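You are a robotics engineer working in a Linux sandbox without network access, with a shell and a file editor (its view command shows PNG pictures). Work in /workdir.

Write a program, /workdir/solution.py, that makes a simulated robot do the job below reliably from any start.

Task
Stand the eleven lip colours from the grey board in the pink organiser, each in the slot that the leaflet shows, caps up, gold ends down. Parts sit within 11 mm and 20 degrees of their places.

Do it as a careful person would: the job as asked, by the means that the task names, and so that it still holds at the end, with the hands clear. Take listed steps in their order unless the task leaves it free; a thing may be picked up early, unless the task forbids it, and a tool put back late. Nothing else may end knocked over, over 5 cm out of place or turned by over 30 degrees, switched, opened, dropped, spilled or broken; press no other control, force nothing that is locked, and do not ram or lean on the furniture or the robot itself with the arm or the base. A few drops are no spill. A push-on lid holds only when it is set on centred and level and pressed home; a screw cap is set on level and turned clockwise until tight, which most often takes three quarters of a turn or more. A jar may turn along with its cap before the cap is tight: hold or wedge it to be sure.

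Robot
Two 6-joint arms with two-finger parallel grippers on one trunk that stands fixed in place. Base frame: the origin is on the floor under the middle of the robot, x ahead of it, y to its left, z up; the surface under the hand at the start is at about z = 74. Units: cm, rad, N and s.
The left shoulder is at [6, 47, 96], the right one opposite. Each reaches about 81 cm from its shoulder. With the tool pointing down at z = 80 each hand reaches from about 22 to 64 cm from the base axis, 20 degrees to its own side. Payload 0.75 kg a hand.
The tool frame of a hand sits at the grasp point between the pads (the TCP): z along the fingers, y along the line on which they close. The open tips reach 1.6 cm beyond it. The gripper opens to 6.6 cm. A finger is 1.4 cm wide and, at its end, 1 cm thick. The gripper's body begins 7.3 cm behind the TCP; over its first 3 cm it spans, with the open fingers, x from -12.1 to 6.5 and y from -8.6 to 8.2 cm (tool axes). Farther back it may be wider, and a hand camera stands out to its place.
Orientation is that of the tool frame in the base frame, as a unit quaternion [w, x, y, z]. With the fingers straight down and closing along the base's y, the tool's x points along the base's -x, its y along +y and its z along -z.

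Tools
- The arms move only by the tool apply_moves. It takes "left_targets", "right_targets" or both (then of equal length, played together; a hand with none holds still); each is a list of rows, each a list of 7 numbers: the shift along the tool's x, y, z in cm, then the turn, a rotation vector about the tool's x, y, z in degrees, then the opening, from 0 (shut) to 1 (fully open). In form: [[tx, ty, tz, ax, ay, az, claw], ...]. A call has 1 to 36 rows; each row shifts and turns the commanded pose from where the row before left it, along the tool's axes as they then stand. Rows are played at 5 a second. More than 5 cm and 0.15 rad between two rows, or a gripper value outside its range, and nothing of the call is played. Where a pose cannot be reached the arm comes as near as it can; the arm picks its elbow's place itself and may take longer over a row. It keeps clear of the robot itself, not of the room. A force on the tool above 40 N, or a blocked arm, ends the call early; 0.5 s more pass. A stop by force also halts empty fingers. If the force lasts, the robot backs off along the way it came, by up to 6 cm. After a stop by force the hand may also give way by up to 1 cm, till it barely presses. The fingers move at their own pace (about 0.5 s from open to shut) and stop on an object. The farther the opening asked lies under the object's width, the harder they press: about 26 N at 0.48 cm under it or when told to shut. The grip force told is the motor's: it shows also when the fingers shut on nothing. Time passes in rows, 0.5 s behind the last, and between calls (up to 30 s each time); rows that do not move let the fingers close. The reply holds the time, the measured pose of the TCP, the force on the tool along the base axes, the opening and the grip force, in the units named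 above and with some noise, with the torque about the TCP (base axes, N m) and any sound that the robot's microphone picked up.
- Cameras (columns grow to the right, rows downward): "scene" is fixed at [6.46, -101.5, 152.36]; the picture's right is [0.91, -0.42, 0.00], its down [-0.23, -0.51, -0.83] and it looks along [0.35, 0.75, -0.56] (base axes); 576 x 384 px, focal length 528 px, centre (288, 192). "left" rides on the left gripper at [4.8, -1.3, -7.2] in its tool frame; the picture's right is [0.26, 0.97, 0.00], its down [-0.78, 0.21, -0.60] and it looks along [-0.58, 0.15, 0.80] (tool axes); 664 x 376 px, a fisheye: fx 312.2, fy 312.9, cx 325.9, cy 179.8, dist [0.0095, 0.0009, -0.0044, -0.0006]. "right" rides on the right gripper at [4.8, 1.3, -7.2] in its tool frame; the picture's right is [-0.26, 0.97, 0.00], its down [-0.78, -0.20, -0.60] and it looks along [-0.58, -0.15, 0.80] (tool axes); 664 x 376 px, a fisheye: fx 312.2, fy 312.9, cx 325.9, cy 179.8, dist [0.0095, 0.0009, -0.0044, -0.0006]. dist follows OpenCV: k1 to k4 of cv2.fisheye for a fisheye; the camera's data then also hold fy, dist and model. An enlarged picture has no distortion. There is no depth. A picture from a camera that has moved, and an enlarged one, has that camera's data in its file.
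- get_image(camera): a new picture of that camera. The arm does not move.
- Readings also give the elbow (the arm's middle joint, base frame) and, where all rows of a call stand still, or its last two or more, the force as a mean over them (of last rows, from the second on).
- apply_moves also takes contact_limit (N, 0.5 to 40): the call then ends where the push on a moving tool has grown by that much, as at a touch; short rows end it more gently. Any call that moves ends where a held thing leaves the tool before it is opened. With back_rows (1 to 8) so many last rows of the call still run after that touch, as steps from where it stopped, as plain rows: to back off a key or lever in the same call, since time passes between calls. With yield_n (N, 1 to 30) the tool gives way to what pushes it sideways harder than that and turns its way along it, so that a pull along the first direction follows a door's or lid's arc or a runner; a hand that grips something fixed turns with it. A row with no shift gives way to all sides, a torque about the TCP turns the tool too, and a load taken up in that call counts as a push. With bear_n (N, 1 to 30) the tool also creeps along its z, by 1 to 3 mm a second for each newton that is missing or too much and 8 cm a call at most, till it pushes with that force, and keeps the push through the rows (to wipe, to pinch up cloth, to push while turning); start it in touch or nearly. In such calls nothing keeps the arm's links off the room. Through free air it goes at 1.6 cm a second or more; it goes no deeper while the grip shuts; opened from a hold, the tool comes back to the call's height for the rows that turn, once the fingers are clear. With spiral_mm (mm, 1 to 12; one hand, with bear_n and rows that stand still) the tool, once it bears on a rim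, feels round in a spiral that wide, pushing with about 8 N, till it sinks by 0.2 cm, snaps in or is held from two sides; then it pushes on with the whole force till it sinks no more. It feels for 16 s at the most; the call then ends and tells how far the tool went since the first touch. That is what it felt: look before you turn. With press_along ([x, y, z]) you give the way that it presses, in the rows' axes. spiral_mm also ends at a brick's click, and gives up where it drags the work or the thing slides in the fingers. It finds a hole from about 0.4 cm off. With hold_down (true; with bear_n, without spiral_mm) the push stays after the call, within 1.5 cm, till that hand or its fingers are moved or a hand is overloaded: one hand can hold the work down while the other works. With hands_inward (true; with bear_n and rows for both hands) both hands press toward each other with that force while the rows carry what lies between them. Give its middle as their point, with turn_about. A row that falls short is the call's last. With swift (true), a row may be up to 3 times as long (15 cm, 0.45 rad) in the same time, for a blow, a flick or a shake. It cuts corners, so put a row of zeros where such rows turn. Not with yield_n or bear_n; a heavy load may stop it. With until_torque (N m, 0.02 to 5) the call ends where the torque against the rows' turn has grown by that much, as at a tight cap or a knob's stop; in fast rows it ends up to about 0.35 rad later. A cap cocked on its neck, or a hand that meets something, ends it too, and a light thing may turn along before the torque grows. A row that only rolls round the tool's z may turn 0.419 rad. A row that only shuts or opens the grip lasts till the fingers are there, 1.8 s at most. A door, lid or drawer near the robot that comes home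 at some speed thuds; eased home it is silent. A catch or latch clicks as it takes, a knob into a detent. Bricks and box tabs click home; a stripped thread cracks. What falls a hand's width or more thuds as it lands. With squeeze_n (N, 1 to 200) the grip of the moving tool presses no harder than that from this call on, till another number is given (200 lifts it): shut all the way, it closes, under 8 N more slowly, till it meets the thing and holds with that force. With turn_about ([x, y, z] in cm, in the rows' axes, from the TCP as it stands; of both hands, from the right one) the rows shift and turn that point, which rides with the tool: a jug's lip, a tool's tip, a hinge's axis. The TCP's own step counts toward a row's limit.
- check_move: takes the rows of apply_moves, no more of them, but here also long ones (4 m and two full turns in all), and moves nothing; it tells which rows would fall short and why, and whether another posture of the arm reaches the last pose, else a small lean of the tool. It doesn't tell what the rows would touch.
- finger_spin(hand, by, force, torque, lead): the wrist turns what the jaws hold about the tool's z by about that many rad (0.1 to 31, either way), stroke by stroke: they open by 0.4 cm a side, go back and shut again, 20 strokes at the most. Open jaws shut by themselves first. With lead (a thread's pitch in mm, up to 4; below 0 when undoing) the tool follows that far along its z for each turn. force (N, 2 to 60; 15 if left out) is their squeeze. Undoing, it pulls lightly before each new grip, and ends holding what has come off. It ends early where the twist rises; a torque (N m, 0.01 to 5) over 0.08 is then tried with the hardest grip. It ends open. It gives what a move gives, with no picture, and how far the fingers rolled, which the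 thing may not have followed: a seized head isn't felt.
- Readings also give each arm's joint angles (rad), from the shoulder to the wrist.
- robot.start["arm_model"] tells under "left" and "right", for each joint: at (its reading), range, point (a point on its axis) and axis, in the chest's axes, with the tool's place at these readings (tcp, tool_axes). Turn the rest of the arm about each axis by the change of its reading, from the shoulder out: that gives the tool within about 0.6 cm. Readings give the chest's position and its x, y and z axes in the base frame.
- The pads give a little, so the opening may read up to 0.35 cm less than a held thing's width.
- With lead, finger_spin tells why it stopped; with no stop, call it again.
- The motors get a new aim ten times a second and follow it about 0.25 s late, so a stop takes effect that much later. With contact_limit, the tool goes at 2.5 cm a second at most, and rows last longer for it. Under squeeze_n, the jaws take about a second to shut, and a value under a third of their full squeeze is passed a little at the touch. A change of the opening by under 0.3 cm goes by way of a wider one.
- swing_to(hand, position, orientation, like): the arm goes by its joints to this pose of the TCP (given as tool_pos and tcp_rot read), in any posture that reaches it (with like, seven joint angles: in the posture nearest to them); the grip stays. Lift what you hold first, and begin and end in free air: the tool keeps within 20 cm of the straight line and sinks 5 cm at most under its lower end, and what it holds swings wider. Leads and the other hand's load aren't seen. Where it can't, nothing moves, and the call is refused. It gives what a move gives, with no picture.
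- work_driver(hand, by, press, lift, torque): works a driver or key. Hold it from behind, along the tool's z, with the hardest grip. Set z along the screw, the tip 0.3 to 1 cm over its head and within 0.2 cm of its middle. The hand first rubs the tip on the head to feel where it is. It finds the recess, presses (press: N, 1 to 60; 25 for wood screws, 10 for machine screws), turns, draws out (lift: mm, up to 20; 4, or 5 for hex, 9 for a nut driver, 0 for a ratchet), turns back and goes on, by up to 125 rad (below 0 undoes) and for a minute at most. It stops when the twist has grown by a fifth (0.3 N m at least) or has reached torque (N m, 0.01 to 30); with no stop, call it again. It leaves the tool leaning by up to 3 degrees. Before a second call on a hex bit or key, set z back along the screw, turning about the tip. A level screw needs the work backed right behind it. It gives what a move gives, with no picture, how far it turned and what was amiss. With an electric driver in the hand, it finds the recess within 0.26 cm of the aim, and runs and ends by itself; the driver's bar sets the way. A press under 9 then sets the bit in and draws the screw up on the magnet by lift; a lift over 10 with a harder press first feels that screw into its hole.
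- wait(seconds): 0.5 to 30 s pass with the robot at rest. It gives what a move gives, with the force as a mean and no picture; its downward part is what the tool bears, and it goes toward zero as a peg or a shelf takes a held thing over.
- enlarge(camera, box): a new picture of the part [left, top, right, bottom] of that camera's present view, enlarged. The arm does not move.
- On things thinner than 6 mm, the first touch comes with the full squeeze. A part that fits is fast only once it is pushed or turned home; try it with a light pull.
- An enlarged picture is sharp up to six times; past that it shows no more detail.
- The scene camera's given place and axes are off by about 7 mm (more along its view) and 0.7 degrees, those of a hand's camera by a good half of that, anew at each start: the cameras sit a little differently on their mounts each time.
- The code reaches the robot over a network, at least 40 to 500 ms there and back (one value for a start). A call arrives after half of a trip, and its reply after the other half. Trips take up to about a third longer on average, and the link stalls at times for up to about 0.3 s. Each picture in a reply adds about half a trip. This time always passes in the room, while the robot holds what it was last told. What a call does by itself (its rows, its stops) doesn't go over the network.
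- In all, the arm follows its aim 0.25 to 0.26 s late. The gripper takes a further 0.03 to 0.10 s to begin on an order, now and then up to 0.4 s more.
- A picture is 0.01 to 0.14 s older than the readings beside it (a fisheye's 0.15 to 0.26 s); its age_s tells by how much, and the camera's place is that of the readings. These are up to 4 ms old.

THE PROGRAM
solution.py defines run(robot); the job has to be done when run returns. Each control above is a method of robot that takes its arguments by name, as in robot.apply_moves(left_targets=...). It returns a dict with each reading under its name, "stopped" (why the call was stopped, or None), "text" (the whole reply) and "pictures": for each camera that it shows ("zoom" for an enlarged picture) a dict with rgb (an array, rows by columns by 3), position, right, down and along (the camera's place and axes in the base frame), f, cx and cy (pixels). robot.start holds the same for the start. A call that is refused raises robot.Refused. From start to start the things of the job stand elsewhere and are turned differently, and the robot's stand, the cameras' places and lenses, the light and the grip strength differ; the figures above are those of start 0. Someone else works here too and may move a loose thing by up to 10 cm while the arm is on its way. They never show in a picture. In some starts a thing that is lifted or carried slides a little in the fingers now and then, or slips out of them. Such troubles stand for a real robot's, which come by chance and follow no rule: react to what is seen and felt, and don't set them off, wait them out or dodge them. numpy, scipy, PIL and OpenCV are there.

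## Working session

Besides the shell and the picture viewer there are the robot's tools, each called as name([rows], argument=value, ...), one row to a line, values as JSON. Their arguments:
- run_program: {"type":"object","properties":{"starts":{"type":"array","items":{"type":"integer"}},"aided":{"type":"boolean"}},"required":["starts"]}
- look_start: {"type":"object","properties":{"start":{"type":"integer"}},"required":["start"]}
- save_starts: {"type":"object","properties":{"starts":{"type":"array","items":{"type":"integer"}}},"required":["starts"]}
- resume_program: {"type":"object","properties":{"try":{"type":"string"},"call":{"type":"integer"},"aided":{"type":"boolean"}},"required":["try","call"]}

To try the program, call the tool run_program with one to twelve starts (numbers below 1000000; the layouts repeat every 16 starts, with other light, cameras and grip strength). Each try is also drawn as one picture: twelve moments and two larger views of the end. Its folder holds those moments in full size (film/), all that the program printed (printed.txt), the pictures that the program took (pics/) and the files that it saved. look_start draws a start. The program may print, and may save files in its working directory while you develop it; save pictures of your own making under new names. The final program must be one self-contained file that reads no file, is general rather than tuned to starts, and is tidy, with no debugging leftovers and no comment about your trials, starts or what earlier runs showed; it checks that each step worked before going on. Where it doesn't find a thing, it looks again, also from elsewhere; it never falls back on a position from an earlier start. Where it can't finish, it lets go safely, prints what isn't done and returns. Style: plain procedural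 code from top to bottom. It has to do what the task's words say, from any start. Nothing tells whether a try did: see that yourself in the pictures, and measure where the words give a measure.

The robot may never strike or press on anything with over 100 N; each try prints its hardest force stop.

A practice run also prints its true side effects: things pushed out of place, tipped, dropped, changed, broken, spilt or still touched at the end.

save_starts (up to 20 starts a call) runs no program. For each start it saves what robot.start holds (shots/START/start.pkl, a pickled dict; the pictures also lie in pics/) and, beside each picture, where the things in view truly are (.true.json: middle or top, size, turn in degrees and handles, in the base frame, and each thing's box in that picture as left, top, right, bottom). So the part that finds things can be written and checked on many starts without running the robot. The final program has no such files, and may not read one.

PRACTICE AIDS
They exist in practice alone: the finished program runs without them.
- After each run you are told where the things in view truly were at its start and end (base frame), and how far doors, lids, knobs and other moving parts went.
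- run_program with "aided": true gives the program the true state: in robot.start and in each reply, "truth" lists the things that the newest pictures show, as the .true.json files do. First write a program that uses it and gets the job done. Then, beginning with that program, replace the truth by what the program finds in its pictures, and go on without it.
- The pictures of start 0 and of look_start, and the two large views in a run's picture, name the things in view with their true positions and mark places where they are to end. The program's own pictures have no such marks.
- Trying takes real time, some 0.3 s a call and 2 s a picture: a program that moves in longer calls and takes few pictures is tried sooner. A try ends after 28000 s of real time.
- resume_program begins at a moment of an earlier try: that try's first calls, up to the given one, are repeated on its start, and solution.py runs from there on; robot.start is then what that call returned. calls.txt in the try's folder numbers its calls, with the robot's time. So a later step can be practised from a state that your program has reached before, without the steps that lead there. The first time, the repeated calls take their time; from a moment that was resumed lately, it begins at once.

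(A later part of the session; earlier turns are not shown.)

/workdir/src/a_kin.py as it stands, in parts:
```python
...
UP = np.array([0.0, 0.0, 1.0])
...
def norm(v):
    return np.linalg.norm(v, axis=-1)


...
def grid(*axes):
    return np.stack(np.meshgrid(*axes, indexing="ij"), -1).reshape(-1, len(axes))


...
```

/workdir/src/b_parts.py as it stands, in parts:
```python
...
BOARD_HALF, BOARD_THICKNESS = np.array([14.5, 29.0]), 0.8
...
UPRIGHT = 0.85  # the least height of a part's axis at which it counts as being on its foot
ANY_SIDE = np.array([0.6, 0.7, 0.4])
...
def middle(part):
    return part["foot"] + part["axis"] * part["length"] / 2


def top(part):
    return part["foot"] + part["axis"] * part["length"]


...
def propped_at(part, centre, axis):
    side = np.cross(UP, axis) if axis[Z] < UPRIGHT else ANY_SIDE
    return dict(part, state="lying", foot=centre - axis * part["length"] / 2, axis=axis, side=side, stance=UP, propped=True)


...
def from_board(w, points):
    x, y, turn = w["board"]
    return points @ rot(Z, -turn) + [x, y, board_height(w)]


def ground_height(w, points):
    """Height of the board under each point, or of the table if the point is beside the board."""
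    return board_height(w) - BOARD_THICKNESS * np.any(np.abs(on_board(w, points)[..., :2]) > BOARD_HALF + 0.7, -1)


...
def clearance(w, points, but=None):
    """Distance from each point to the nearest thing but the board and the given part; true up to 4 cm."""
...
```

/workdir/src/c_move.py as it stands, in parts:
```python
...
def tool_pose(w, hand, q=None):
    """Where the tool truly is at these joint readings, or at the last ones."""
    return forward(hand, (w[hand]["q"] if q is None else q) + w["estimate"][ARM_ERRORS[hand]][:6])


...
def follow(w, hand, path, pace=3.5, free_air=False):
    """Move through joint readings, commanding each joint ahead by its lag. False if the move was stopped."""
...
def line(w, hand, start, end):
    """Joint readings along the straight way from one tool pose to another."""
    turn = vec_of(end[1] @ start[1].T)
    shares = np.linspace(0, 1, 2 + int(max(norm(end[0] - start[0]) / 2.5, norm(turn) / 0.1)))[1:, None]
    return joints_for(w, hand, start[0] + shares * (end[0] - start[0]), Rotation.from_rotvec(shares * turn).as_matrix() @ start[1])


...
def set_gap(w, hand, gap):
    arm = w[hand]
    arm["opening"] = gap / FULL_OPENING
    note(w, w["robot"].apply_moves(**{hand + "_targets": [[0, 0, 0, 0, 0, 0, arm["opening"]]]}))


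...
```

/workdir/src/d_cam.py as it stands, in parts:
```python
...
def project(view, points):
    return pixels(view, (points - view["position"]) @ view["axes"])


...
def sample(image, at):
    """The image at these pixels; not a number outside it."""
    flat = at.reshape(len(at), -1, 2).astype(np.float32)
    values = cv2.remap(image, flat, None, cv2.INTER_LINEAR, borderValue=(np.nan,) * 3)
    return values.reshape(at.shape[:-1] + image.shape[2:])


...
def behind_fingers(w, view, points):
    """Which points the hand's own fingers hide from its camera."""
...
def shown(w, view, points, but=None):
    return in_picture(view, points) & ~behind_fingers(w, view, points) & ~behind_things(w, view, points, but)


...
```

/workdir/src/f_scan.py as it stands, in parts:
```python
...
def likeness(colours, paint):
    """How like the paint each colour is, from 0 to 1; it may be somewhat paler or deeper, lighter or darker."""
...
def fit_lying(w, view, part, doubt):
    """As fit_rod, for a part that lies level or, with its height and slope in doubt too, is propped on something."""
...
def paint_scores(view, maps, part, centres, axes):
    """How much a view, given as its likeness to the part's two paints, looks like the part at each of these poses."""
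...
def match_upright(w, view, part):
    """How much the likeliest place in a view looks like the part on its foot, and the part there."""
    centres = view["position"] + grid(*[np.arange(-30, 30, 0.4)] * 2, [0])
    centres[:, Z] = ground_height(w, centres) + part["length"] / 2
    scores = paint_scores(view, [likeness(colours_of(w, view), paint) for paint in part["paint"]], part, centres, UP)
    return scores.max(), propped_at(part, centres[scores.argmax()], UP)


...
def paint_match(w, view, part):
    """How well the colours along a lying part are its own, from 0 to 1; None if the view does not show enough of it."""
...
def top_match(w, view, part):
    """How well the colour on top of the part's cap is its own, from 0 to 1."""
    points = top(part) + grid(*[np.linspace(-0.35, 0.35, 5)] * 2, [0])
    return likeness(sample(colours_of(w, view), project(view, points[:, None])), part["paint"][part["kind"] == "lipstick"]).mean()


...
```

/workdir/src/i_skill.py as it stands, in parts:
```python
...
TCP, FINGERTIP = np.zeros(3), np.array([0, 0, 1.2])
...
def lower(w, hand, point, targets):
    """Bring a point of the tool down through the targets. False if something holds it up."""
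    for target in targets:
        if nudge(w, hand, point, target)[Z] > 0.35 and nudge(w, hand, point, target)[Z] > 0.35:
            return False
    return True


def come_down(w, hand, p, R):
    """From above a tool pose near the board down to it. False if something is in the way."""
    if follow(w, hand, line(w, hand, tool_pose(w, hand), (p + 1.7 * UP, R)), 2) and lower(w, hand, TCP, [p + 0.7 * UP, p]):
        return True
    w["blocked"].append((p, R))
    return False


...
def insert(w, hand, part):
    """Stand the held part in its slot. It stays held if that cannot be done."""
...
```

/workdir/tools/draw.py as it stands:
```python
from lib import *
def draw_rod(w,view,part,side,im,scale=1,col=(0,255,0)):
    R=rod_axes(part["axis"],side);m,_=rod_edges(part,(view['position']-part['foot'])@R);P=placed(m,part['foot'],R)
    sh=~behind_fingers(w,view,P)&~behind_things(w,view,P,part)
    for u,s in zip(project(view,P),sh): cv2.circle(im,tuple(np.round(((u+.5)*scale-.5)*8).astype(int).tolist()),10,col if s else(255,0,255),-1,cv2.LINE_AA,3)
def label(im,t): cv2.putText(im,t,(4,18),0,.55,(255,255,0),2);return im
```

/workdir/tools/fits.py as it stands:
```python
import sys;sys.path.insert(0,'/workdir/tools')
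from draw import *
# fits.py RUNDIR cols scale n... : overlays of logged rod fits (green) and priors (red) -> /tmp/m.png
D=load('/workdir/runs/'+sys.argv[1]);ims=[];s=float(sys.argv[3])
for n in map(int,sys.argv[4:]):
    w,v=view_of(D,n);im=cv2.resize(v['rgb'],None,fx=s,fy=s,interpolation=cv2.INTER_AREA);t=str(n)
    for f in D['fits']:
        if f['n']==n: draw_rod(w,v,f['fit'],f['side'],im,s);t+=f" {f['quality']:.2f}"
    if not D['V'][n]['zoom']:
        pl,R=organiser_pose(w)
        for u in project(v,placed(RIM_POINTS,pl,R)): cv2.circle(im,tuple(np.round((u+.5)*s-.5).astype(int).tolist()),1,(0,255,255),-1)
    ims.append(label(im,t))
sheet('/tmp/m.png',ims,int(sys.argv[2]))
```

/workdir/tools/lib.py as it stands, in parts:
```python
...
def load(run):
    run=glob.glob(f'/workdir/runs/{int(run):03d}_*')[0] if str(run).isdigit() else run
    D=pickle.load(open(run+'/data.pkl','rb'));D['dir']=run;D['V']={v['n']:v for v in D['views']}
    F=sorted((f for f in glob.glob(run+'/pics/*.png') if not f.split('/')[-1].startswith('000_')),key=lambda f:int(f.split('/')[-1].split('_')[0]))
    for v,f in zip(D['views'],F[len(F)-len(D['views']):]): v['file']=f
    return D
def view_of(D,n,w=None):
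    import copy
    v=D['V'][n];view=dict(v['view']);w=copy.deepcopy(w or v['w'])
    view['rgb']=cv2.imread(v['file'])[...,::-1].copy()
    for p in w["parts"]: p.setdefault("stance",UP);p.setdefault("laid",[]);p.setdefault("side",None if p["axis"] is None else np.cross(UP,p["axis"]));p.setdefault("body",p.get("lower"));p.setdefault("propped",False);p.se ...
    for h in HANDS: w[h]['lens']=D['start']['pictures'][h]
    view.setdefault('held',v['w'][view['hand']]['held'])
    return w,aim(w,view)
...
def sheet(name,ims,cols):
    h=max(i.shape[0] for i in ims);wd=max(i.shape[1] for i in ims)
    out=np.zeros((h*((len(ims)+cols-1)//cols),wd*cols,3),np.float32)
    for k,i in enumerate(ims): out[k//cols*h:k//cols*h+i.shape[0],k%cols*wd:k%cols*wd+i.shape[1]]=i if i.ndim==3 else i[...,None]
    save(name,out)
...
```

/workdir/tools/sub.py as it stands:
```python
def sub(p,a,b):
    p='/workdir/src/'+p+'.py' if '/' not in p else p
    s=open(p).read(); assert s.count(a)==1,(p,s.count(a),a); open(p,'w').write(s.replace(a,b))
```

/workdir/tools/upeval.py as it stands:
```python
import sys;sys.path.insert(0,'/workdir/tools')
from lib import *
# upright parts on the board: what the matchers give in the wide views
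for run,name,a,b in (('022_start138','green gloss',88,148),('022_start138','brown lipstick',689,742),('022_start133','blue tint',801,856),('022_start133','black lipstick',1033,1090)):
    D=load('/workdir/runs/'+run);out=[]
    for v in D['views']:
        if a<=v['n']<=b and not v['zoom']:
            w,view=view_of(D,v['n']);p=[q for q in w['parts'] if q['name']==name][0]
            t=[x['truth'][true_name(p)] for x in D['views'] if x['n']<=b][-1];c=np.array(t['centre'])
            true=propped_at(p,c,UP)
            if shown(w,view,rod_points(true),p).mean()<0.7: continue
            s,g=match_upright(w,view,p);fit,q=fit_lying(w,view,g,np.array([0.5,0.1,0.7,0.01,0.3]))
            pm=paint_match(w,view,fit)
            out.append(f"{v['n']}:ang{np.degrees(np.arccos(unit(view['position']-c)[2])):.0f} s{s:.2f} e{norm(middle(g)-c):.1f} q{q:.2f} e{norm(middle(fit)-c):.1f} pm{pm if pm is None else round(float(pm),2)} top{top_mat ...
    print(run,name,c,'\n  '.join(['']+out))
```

```bash
cd /workdir && for x in "138 447 540" "133 345 356" "133 1223 1264"; do set -- $x; echo "== $1"; awk -v a=$2 -v b=$3 '{n=substr($1,2)+0; if(n>=a&&n<=b)print}' runs/022_start$1/log.txt | grep "fit_rod.*lying\|plan_move\|pick\|STOP" | sed 's/top \[.*foot \[[^]]*\]//' | cut -c1-100 | head -32; done
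```

```text
== 138
[447] plan_move pink tint EARLY 0.25 left 75.0 [ 42.    3.5 210. ] 3.4s
[451] fit_rod pink tint lying 0.3  T [ 0.03  0.04 -0.03] 0.5s
[451] pick pink tint False lost 0.5s
[454] fit_rod pink tint lying 0.74  T [-0.09  0.08  0.  ] 0.5s
[454] fit_rod pink tint lying-propped 0.07  T [-4.37  1.53  1.37] 0.4s
[454] fit_rod pink tint lying-propped 0.25  T [-3.31 -0.33  2.41] 0.6s
[454] plan_move teal tint  0.83 right 90.0 [38.  -2.5 90. ] 3.3s
[458] fit_rod teal tint lying 0.72  T [ 0.21 -0.02  0.01] 0.5s
[463] pick teal tint True held 0.5s
[470] plan_move teal tint  0.95 left 55.0 None 0.1s
[474] fit_rod teal tint lying 0.11  T [ 2.03 -5.43 -0.01] 0.6s
[474] pick teal tint False lost 0.7s
[477] fit_rod teal tint lying 0.71  T [-0.13 -0.02 -0.  ] 0.4s
[477] plan_move teal tint  0.94 left 65.0 None 0.1s
[480] fit_rod teal tint lying 0.6  T [-0.15 -0.22 -0.01] 3.0s
[485] pick teal tint True held 3.1s
[501] plan_move pink tint  0.35 left 75.0 [ 50.   13.5 195. ] 3.7s
[504] fit_rod pink tint lying 0.74  T [-0.02  0.07 -0.01] 2.1s
[508] pick pink tint False lost 2.2s
[511] fit_rod pink tint lying 0.73  T [-0.1   0.09  0.  ] 1.5s
[511] fit_rod pink tint lying-propped-roll45 0.08  T [-3.54  1.5   0.84] 1.9s
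[511] fit_rod pink tint lying-propped-roll-22 0.32  T [-3.09  0.08  2.34] 2.1s
[511] plan_move pink tint  0.33 left 105.0 [ 50.   13.5 195. ] 3.3s
[515] fit_rod pink tint lying 0.7  T [-0.1   0.05  0.02] 2.1s
[521] pick pink tint True held 2.1s
[529] plan_move pink tint  0.54 left 55.0 None 0.1s
[532] fit_rod pink tint lying 0.65  T [-0.19  0.09  0.02] 2.0s
[537] pick pink tint False lost 2.1s
[540] fit_rod pink tint lying 0.71  T [-0.23  0.03  0.  ] 1.5s
[540] fit_rod pink tint lying-propped 0.44  T [-3.42 -0.76  0.93] 1.8s
[540] fit_rod pink tint lying-propped-roll22 0.25  T [2.5  0.77 3.18] 2.3s
[540] plan_move pink tint  0.51 left 55.0 None 0.1s
== 133
[345] plan_move yellow gloss  0.97 right 55.0 None 0.1s
[349] fit_rod yellow gloss lying 0.76  T [-0.18 -0.05  0.06] 0.8s
[353] pick yellow gloss False lost 0.9s
== 133
[1223] plan_move black lipstick  0.75 right 55.0 None 0.4s
[1226] fit_rod black lipstick lying-propped 0.72  T [-0.04  0.04  0.16] 0.4s
[1226] pick black lipstick False lying 0.4s
[1226] plan_move black lipstick  0.55 left 45.0 [52.93 -0.   90.  ] 7.5s
[1230] fit_rod black lipstick lying-propped 0.67  T [ 0.15  0.01 -0.09] 0.4s
[1234] pick black lipstick False lost 0.5s
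[1244] fit_rod black lipstick lying 0.62  T [ 0.07 -0.08  0.02] 0.2s
[1244] fit_rod black lipstick lying-propped 0.62  T [ 0.07 -0.05  0.3 ] 0.2s
[1244] fit_rod black lipstick lying-propped 0.19  T [-0.48 -0.49  2.73] 0.3s
[1246] fit_rod black lipstick lying 0.68  T [ 0.11 -0.02  0.02] 0.3s
[1246] fit_rod black lipstick lying-propped 0.67  T [ 0.09 -0.08  0.27] 0.3s
[1246] fit_rod black lipstick lying-propped 0.21  T [-0.39 -0.81  2.89] 0.3s
[1246] plan_move black lipstick  0.63 left 75.0 [ 46.58   9.78 300.  ] 4.2s
[1249] fit_rod black lipstick lying 0.63  T [0.14 0.01 0.12] 0.4s
[1254] pick black lipstick True held 0.4s
[1260] plan_move black lipstick  0.74 left 45.0 [ 52.86   2.   270.  ] 4.6s
[1263] fit_rod black lipstick lying 0.7  T [ 0.15 -0.07  0.08] 0.3s
[1263] pick black lipstick False lying 0.3s
[1263] plan_move black lipstick  0.7 left 60.0 [ 52.86   2.   270.  ] 4.2s
```

```bash
cd /workdir && for x in "138 504 508" "138 532 537" "133 349 353" "133 1230 1234"; do set -- $x; echo "== $1"; awk -v a=$2 -v b=$3 '{n=substr($1,2)+0; if(n>=a&&n<=b)print}' runs/022_start$1/log.txt | grep -v "fit_rod\|make_move" | cut -c1-110; done; python tools/fits.py 022_start138 4 0.5 451 504 532 515; cp /tmp/m.png /tmp/m1.png;  python tools/fits.py 022_start133 4 0.5 349 1230 1226 1263; python -c "
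import cv2,numpy as np
cv2.imwrite('/tmp/m.png',np.vstack([cv2.imread('/tmp/m1.png'),cv2.imread('/tmp/m.png')]))"
```

```text
== 138
[506] nudge 77.44 [ 0.28 -0.02  0.54] [-2.3  4.3  4.4] 0.0s
[507] nudge 77.44 [ 0.38 -0.15  0.57] [ 3.9 -2.5 11.3] 0.0s
[508] pick pink tint False lost 2.2s
== 138
[534] nudge 77.45 [ 0.25 -0.31  0.25] [-2.8  3.   1.9] 0.0s
[535] nudge 76.75 [0.12 0.09 0.2 ] [0.4 0.2 0.9] 0.0s
[536] set_gap left 0 1.68 0.0s
[537] pick pink tint False lost 2.1s
== 133
[351] nudge 77.46 [0.87 0.64 2.84] [-3.7 -3.5 20.7] 0.0s
[352] nudge 77.46 [0.74 0.71 2.78] [ 3.9  3.5 25.6] 0.0s
[353] pick yellow gloss False lost 0.9s
== 133
[1232] nudge 81.87 [-0.08 -0.83  1.91] [-4.1  4.  27.2] 0.0s
[1233] nudge 81.87 [-0.08 -0.81  1.88] [-3.6  3.8 27. ] 0.0s
[1234] pick black lipstick False lost 0.5s
```

View /tmp/m.png

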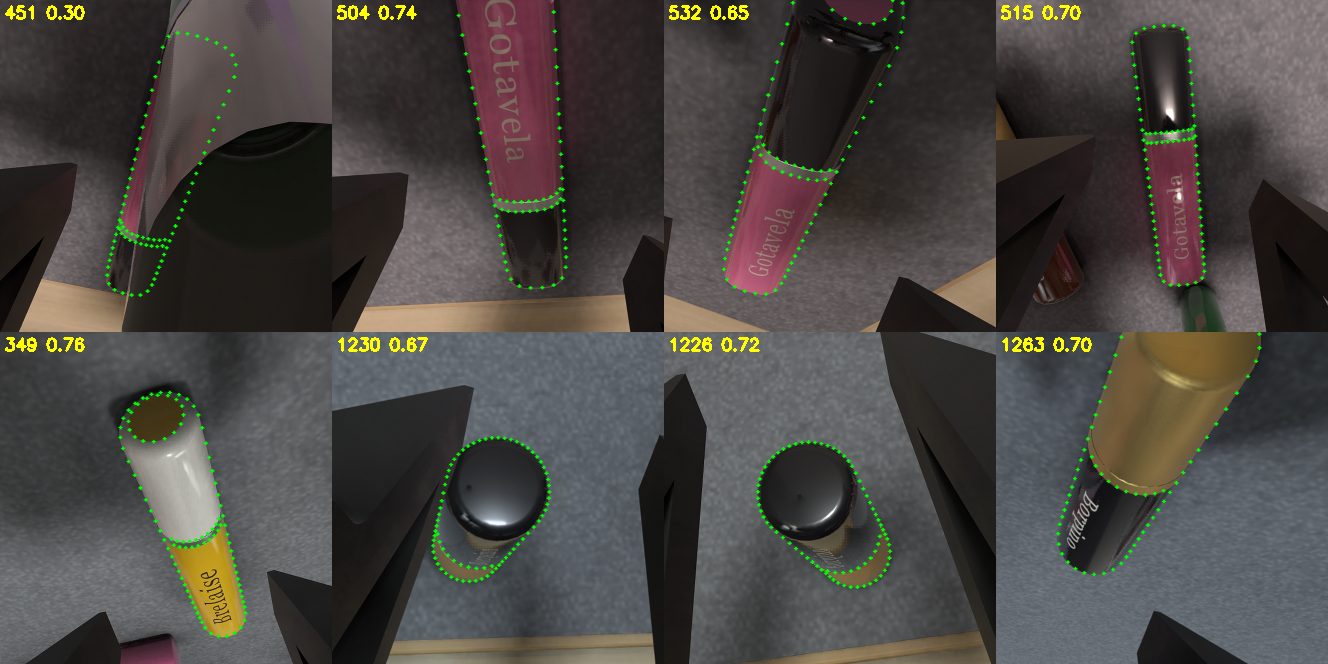

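```bash
cd /workdir && python - <<'E'
import sys;sys.path.insert(0,'tools')
from sub import sub
sub('f_scan','''    centres = view["position"] + grid(*[np.arange(-30, 30, 0.4)] * 2, [0])
    centres[:, Z] = ground_height(w, centres) + part["length"] / 2
    scores = paint_scores(view, [likeness(colours_of(w, view), paint) for paint in part["paint"]], part, centres, UP)
    return scores.max(), propped_at(part, centres[scores.argmax()], UP)
''','''    centres = view["position"] + grid(*[np.arange(-22, 22, 0.3)] * 2, [0])
    centres[:, Z] = ground_height(w, centres) + part["length"] / 2
    centres = centres[clearance(w, centres, part) > 0.7]
    maps = [likeness(colours_of(w, view), paint) for paint in part["paint"]]
    tops = sample(maps[part["kind"] == "lipstick"], project(view, centres[:, None] + UP * part["length"] / 2 + ON_TOP))
    scores = paint_scores(view, maps, part, centres, UP) * (0.7 + np.nan_to_num(tops).mean(1))
    return scores.max(), propped_at(part, centres[scores.argmax()], UP)
''')
sub('f_scan','''    points = top(part) + grid(*[np.linspace(-0.35, 0.35, 5)] * 2, [0])
    return likeness(sample(colours_of(w, view), project(view, points[:, None])), part["paint"][part["kind"] == "lipstick"]).mean()
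''','''    colours = sample(colours_of(w, view), project(view, top(part) + ON_TOP[:, None]))
    return likeness(colours, part["paint"][part["kind"] == "lipstick"]).mean()
''')
sub('f_scan','''

def colours_of(w, view):''','''ON_TOP = grid(*[np.linspace(-0.35, 0.35, 4)] * 2, [0])  # points round the middle of a cap's top


def colours_of(w, view):''')
sub('f_scan','''            if quality > best and (paint_match(w, view, fit) or 0) > 0.42:''','''            alike = top_match(w, view, fit) if fit["axis"][Z] > UPRIGHT else paint_match(w, view, fit)
            if quality > best and (alike or 0) > 0.42:''')
sub('i_skill','''def come_down(w, hand, p, R):
    """From above a tool pose near the board down to it. False if something is in the way."""
    if follow(w, hand, line(w, hand, tool_pose(w, hand), (p + 1.7 * UP, R)), 2) and lower(w, hand, TCP, [p + 0.7 * UP, p]):
        return True
''','''def come_down(w, hand, p, R, heights=(1.7, 0.7, 0)):
    """From above a tool pose down to it, by way of these heights. False if something is in the way."""
    first, *others = p + np.outer(heights, UP)
    if follow(w, hand, line(w, hand, tool_pose(w, hand), (first, R)), 2) and lower(w, hand, TCP, others):
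        return True
''')
sub('i_skill','''    if come_down(w, hand, p, R):
        set_gap(w, hand, 0)''','''    if come_down(w, hand, p, R, (4.4, 3.9, 3.4, 2, 0.7, 0) if part["axis"][Z] > UPRIGHT else (1.7, 0.7, 0)):
        set_gap(w, hand, 0)''')
sub('i_skill','def come_down(w, hand, p, R, heights=(1.7, 0.7, 0)):','def come_down(w, hand, p, R, heights):')
sub('i_skill','come_down(w, hand, p + 0.05 * UP, R)','come_down(w, hand, p, R, (1.75, 0.75, 0.05))')
E
sed -n '/^PAINTS/,/^def colours_of/p' src/f_scan.py | tail -5 | cut -c1-100; python tools/upeval.py
```

```text
          "brown": (0.39, -0.24, -0.4), "gold": (0.17, -0.5, 0.25), "white": (0.02, -0.06, 0.62), "b
ON_TOP = grid(*[np.linspace(-0.35, 0.35, 4)] * 2, [0])  # points round the middle of a cap's top


def colours_of(w, view):
022_start138 green gloss [46.6  3.1 80.1] 
  90:ang2 s0.07 e21.2 q0.00 e21.2 pm0.0 top0.0
  96:ang35 s0.21 e0.6 q0.66 e0.5 pmNone top0.9
  98:ang27 s0.19 e0.4 q0.61 e0.5 pmNone top1.0
  108:ang22 s0.07 e22.0 q0.00 e22.0 pmNone top0.0
  112:ang5 s0.53 e1.3 q0.82 e0.9 pmNone top1.0
  126:ang52 s0.19 e1.6 q0.00 e1.6 pmNone top0.0
022_start138 brown lipstick [40.1 -1.8 78.5] 
  692:ang4 s0.11 e0.5 q0.73 e0.2 pmNone top0.0
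  698:ang18 s0.07 e24.3 q0.00 e24.3 pm0.11 top0.1
  700:ang33 s0.27 e0.4 q0.72 e0.3 pmNone top0.8
  712:ang18 s0.13 e0.2 q0.60 e0.6 pmNone top0.7
  714:ang26 s0.54 e0.4 q0.63 e0.5 pmNone top0.9
  722:ang42 s0.23 e0.8 q0.75 e0.4 pm0.03 top0.7
  726:ang50 s0.27 e1.8 q0.69 e1.1 pm0.38 top0.8
  741:ang35 s0.30 e0.7 q0.67 e0.9 pmNone top0.0
022_start133 blue tint [ 45.4 -12.8  79.2] 
  802:ang0 s0.33 e0.3 q0.72 e0.4 pmNone top0.2
  804:ang24 s0.16 e0.4 q0.00 e0.4 pmNone top0.7
  806:ang10 s0.26 e1.3 q0.75 e0.7 pmNone top0.8
  808:ang26 s0.65 e0.3 q0.67 e0.4 pmNone top0.8
  815:ang39 s0.26 e0.6 q0.71 e0.5 pm0.4 top1.0
  817:ang21 s0.38 e0.9 q0.67 e0.3 pmNone top0.9
  820:ang40 s0.31 e0.4 q0.68 e0.5 pm0.28 top0.4
  825:ang18 s0.19 e1.3 q0.67 e0.7 pmNone top0.9
  827:ang20 s0.48 e0.4 q0.57 e0.4 pmNone top0.9
  834:ang44 s0.70 e0.2 q0.68 e0.5 pm0.31 top1.0
  841:ang56 s0.09 e2.0 q0.58 e1.3 pm0.58 top0.2
  844:ang56 s0.07 e30.7 q0.00 e30.7 pmNone top0.0
  853:ang25 s0.54 e0.5 q0.61 e0.3 pmNone top0.9
022_start133 black lipstick [41.5 11.4 78.5] 
  1036:ang1 s0.45 e7.6 q0.65 e8.5 pmNone top0.8
  1046:ang18 s0.29 e15.7 q0.00 e15.7 pmNone top0.9
  1057:ang34 s0.67 e0.9 q0.76 e1.3 pmNone top0.0
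  1060:ang39 s0.25 e26.4 q0.00 e26.4 pmNone top0.8
  1062:ang13 s0.24 e8.4 q0.00 e8.4 pmNone top0.7
```

```bash
cd /workdir && cat > /tmp/fp.py <<'E'
import sys;sys.path.insert(0,'/workdir/tools')
from draw import *
D=load('/workdir/runs/022_start133');ims=[]
for n in (1036,1046,1057,1062):
    w,view=view_of(D,n);p=[q for q in w['parts'] if q['name']=='black lipstick'][0]
    s,g=match_upright(w,view,p);fit,q=fit_lying(w,view,g,np.array([0.5,0.1,0.7,0.01,0.3]))
    im=view['rgb'].copy();draw_rod(w,view,fit,ANY_SIDE,im,1);ims.append(label(im,str(n)))
sheet('/tmp/m.png',ims,2)
E
python /tmp/fp.py
```

```text
(no output)
```

View /tmp/m.png

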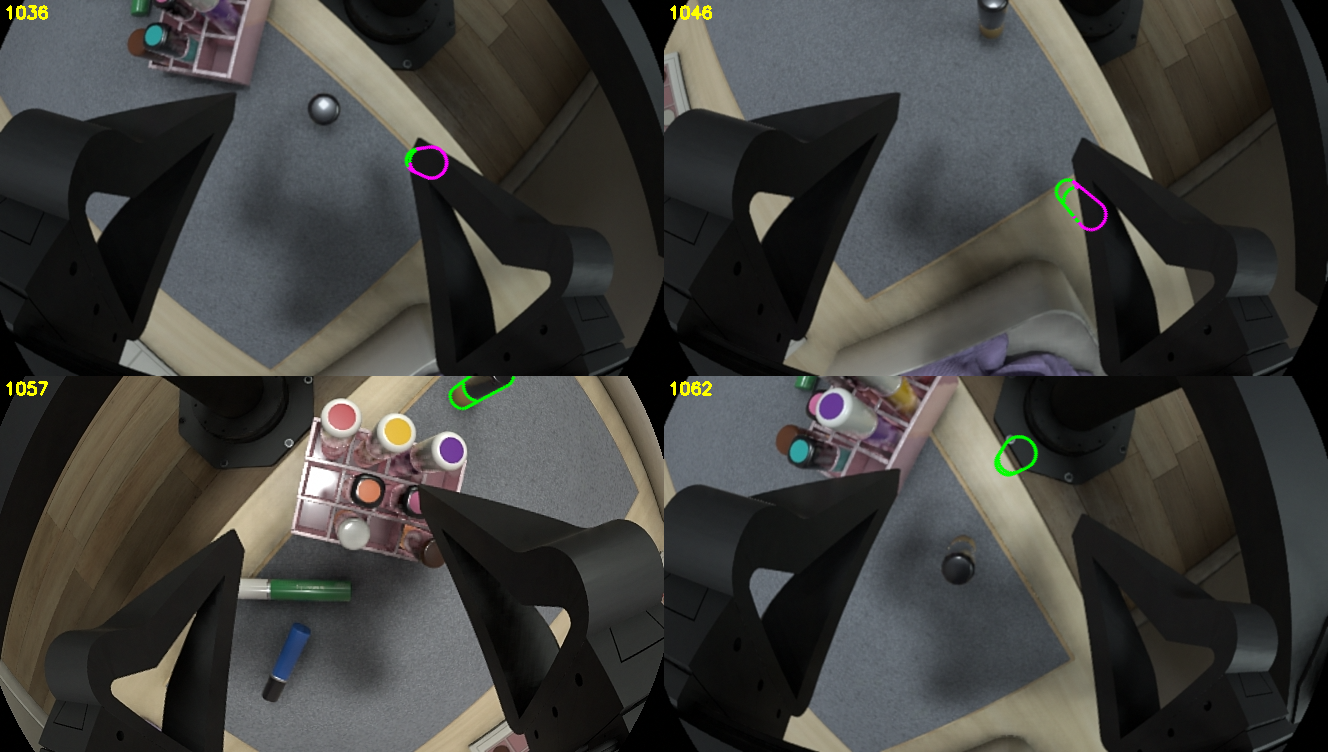

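```bash
cd /workdir && python - <<'E'
import sys;sys.path.insert(0,'tools')
from sub import sub
sub('f_scan','''    centres = view["position"] + grid(*[np.arange(-22, 22, 0.3)] * 2, [0])
    centres[:, Z] = ground_height(w, centres) + part["length"] / 2
    centres = centres[clearance(w, centres, part) > 0.7]
    maps = [likeness(colours_of(w, view), paint) for paint in part["paint"]]
    tops = sample(maps[part["kind"] == "lipstick"], project(view, centres[:, None] + UP * part["length"] / 2 + ON_TOP))
    scores = paint_scores(view, maps, part, centres, UP) * (0.7 + np.nan_to_num(tops).mean(1))
    return''','''    centres = from_board(w, grid(*[np.arange(-half, half, 0.3) for half in BOARD_HALF], [part["length"] / 2]))
    tops = centres + UP * part["length"] / 2
    possible = (clearance(w, centres, part) > 0.7) & ~behind_fingers(w, view, tops)
    maps = [likeness(colours_of(w, view), paint) for paint in part["paint"]]
    on_top = np.nan_to_num(sample(maps[part["kind"] == "lipstick"], project(view, tops[:, None] + ON_TOP))).mean(1)
    scores = possible * paint_scores(view, maps, part, centres, UP) * (1 + 1.5 * on_top)
    return''')
sub('f_scan','''    return likeness(colours, part["paint"][part["kind"] == "lipstick"]).mean()
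''','''    return likeness(colours, part["paint"][part["kind"] == "lipstick"]).mean() * shown(w, view, top(part) + ON_TOP, part).all()
''')
E
cat > /tmp/fp2.py <<'E'
import sys;sys.path.insert(0,'/workdir/tools')
from draw import *
import random;random.seed(int(sys.argv[1]))
ims=[];N=0;G=0;t0=time.time()
Ds=[load(d) for d in sorted(glob.glob('/workdir/runs/021_*'))[int(sys.argv[1])::2] if '138' not in d]
while time.time()-t0<240:
    D=random.choice(Ds);v=random.choice([v for v in D['views'] if not v['zoom'] and 'felt' in v['w']['left'] and 'felt' in v['w']['right'] and v['n']>70])
    w,view=view_of(D,v['n'])
    if view['position'][2]<92: continue
    c=[p for p in w['parts'] if p['state']=='lying'];c=[p for p in c if p['kind']=='lipstick']*2+c
    if not c: continue
    p=random.choice(c);true=dict(p);p['state']='lost';N+=1
    s,g=match_upright(w,view,p)
    if s>0.25:
        G+=1;fit,q=fit_lying(w,view,g,np.array([0.5,0.1,0.7,0.01,0.3]))
        al=top_match(w,view,fit) if fit['axis'][2]>UPRIGHT else paint_match(w,view,fit)
        if q>0.3 and (al or 0)>0.42:
            ql=fit_lying(w,view,true,np.array([0.5,0.1,0.7,0.01,0.3]))[1]
            print(D['dir'][-3:],v['n'],p['name'],round(s,2),round(q,2),round(al,2),'lying q',round(ql,2),'dist',norm(middle(fit)-middle(true)).round(1))
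print(N,G)
E
export OMP_NUM_THREADS=1; python /tmp/fp2.py 0 > /tmp/a.txt 2>&1 & python /tmp/fp2.py 1 > /tmp/b.txt 2>&1; wait; tail -n 25 /tmp/a.txt /tmp/b.txt; python tools/upeval.py | awk '{print $1,$2,$3,$4,$5,$7}' | paste - - -
```

```text
==> /tmp/a.txt <==
1144 213

==> /tmp/b.txt <==
1237 211
022_start138 green gloss [46.6 3.1 	90:ang2 s0.10 e0.4 q0.75 e0.2 top0.0	96:ang35 s0.30 e0.5 q0.65 e0.5 top0.9
98:ang27 s0.31 e0.5 q0.61 e0.5 top1.0	108:ang22 s0.06 e10.3 q0.00 e10.3 top0.0	112:ang5 s0.73 e1.4 q0.82 e1.0 top1.0
126:ang52 s0.27 e1.1 q0.00 e1.1 top0.0	022_start138 brown lipstick [40.1 -1.8 	692:ang4 s0.17 e1.0 q0.76 e0.2 top0.0
698:ang18 s0.13 e33.2 q0.00 e33.2 top0.1	700:ang33 s0.51 e0.6 q0.71 e0.3 top0.8	712:ang18 s0.18 e0.2 q0.60 e0.6 top0.7
714:ang26 s0.77 e0.4 q0.63 e0.5 top0.9	722:ang42 s0.36 e0.6 q0.76 e0.3 top0.8	726:ang50 s0.90 e0.4 q0.71 e0.3 top0.0
741:ang35 s0.44 e0.8 q0.66 e1.2 top0.0	022_start133 blue tint [ 45.4 79.2]	802:ang0 s0.25 e0.3 q0.71 e0.4 top0.2
804:ang24 s0.21 e0.5 q0.00 e0.5 top0.0	806:ang10 s0.40 e1.1 q0.73 e0.7 top0.8	808:ang26 s0.98 e0.6 q0.68 e0.5 top0.8
815:ang39 s0.39 e0.6 q0.71 e0.5 top1.0	817:ang21 s0.51 e0.8 q0.67 e0.3 top0.9	820:ang40 s0.50 e0.3 q0.68 e0.4 top0.0
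825:ang18 s0.25 e1.3 q0.67 e0.8 top0.9	827:ang20 s0.73 e0.3 q0.57 e0.4 top0.9	834:ang44 s1.14 e0.3 q0.68 e0.5 top1.0
841:ang56 s0.27 e0.6 q0.65 e0.6 top0.0	844:ang56 s0.62 e0.5 q0.73 e0.5 top0.9	853:ang25 s0.80 e0.6 q0.61 e0.4 top0.9
022_start133 black lipstick [41.5 11.4 	1036:ang1 s0.20 e0.4 q0.82 e0.6 top0.1	1046:ang18 s0.29 e26.0 q0.55 e26.5 top0.0
1057:ang34 s0.97 e0.9 q0.76 e1.3 top0.0	1060:ang39 s0.31 e0.5 q0.74 e0.5 top0.8	1062:ang13 s0.28 e1.2 q0.58 e0.4 top0.9
```

```bash
cd /workdir && ls && cat tools/build.sh && wc -l src/*
```

```text
dev
old
pics
runs
shots
solution.py
src
start0
tools
#!/bin/bash
# usage: build.sh            -> final program;  build.sh dev [extra.py] -> with logging hooks
cd /workdir
if [ "$1" = dev ]; then cat src/*.py $2 dev/hook.py > solution.py; else cat src/*.py > solution.py; fi
python -c "import ast;ast.parse(open('solution.py').read())" && wc -l solution.py
  118 src/a_kin.py
  214 src/b_parts.py
  172 src/c_move.py
  135 src/d_cam.py
  244 src/e_org.py
   94 src/f_rod.py
  243 src/f_scan.py
  201 src/g_plan.py
  317 src/i_skill.py
  128 src/y_start.py
 1866 total
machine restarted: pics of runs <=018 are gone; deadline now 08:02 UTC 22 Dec
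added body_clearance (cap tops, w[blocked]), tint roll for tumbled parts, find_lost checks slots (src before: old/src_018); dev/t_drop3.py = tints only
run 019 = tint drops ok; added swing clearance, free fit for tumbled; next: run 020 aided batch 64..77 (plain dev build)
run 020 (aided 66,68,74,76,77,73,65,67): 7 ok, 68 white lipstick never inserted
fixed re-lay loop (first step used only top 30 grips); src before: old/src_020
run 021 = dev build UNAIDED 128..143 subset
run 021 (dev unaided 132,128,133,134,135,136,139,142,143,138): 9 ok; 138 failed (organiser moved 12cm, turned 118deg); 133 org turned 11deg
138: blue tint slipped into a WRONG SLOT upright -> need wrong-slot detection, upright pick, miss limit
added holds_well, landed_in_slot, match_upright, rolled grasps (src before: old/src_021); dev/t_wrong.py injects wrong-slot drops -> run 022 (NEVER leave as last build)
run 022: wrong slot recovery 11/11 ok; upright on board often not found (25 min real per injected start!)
```

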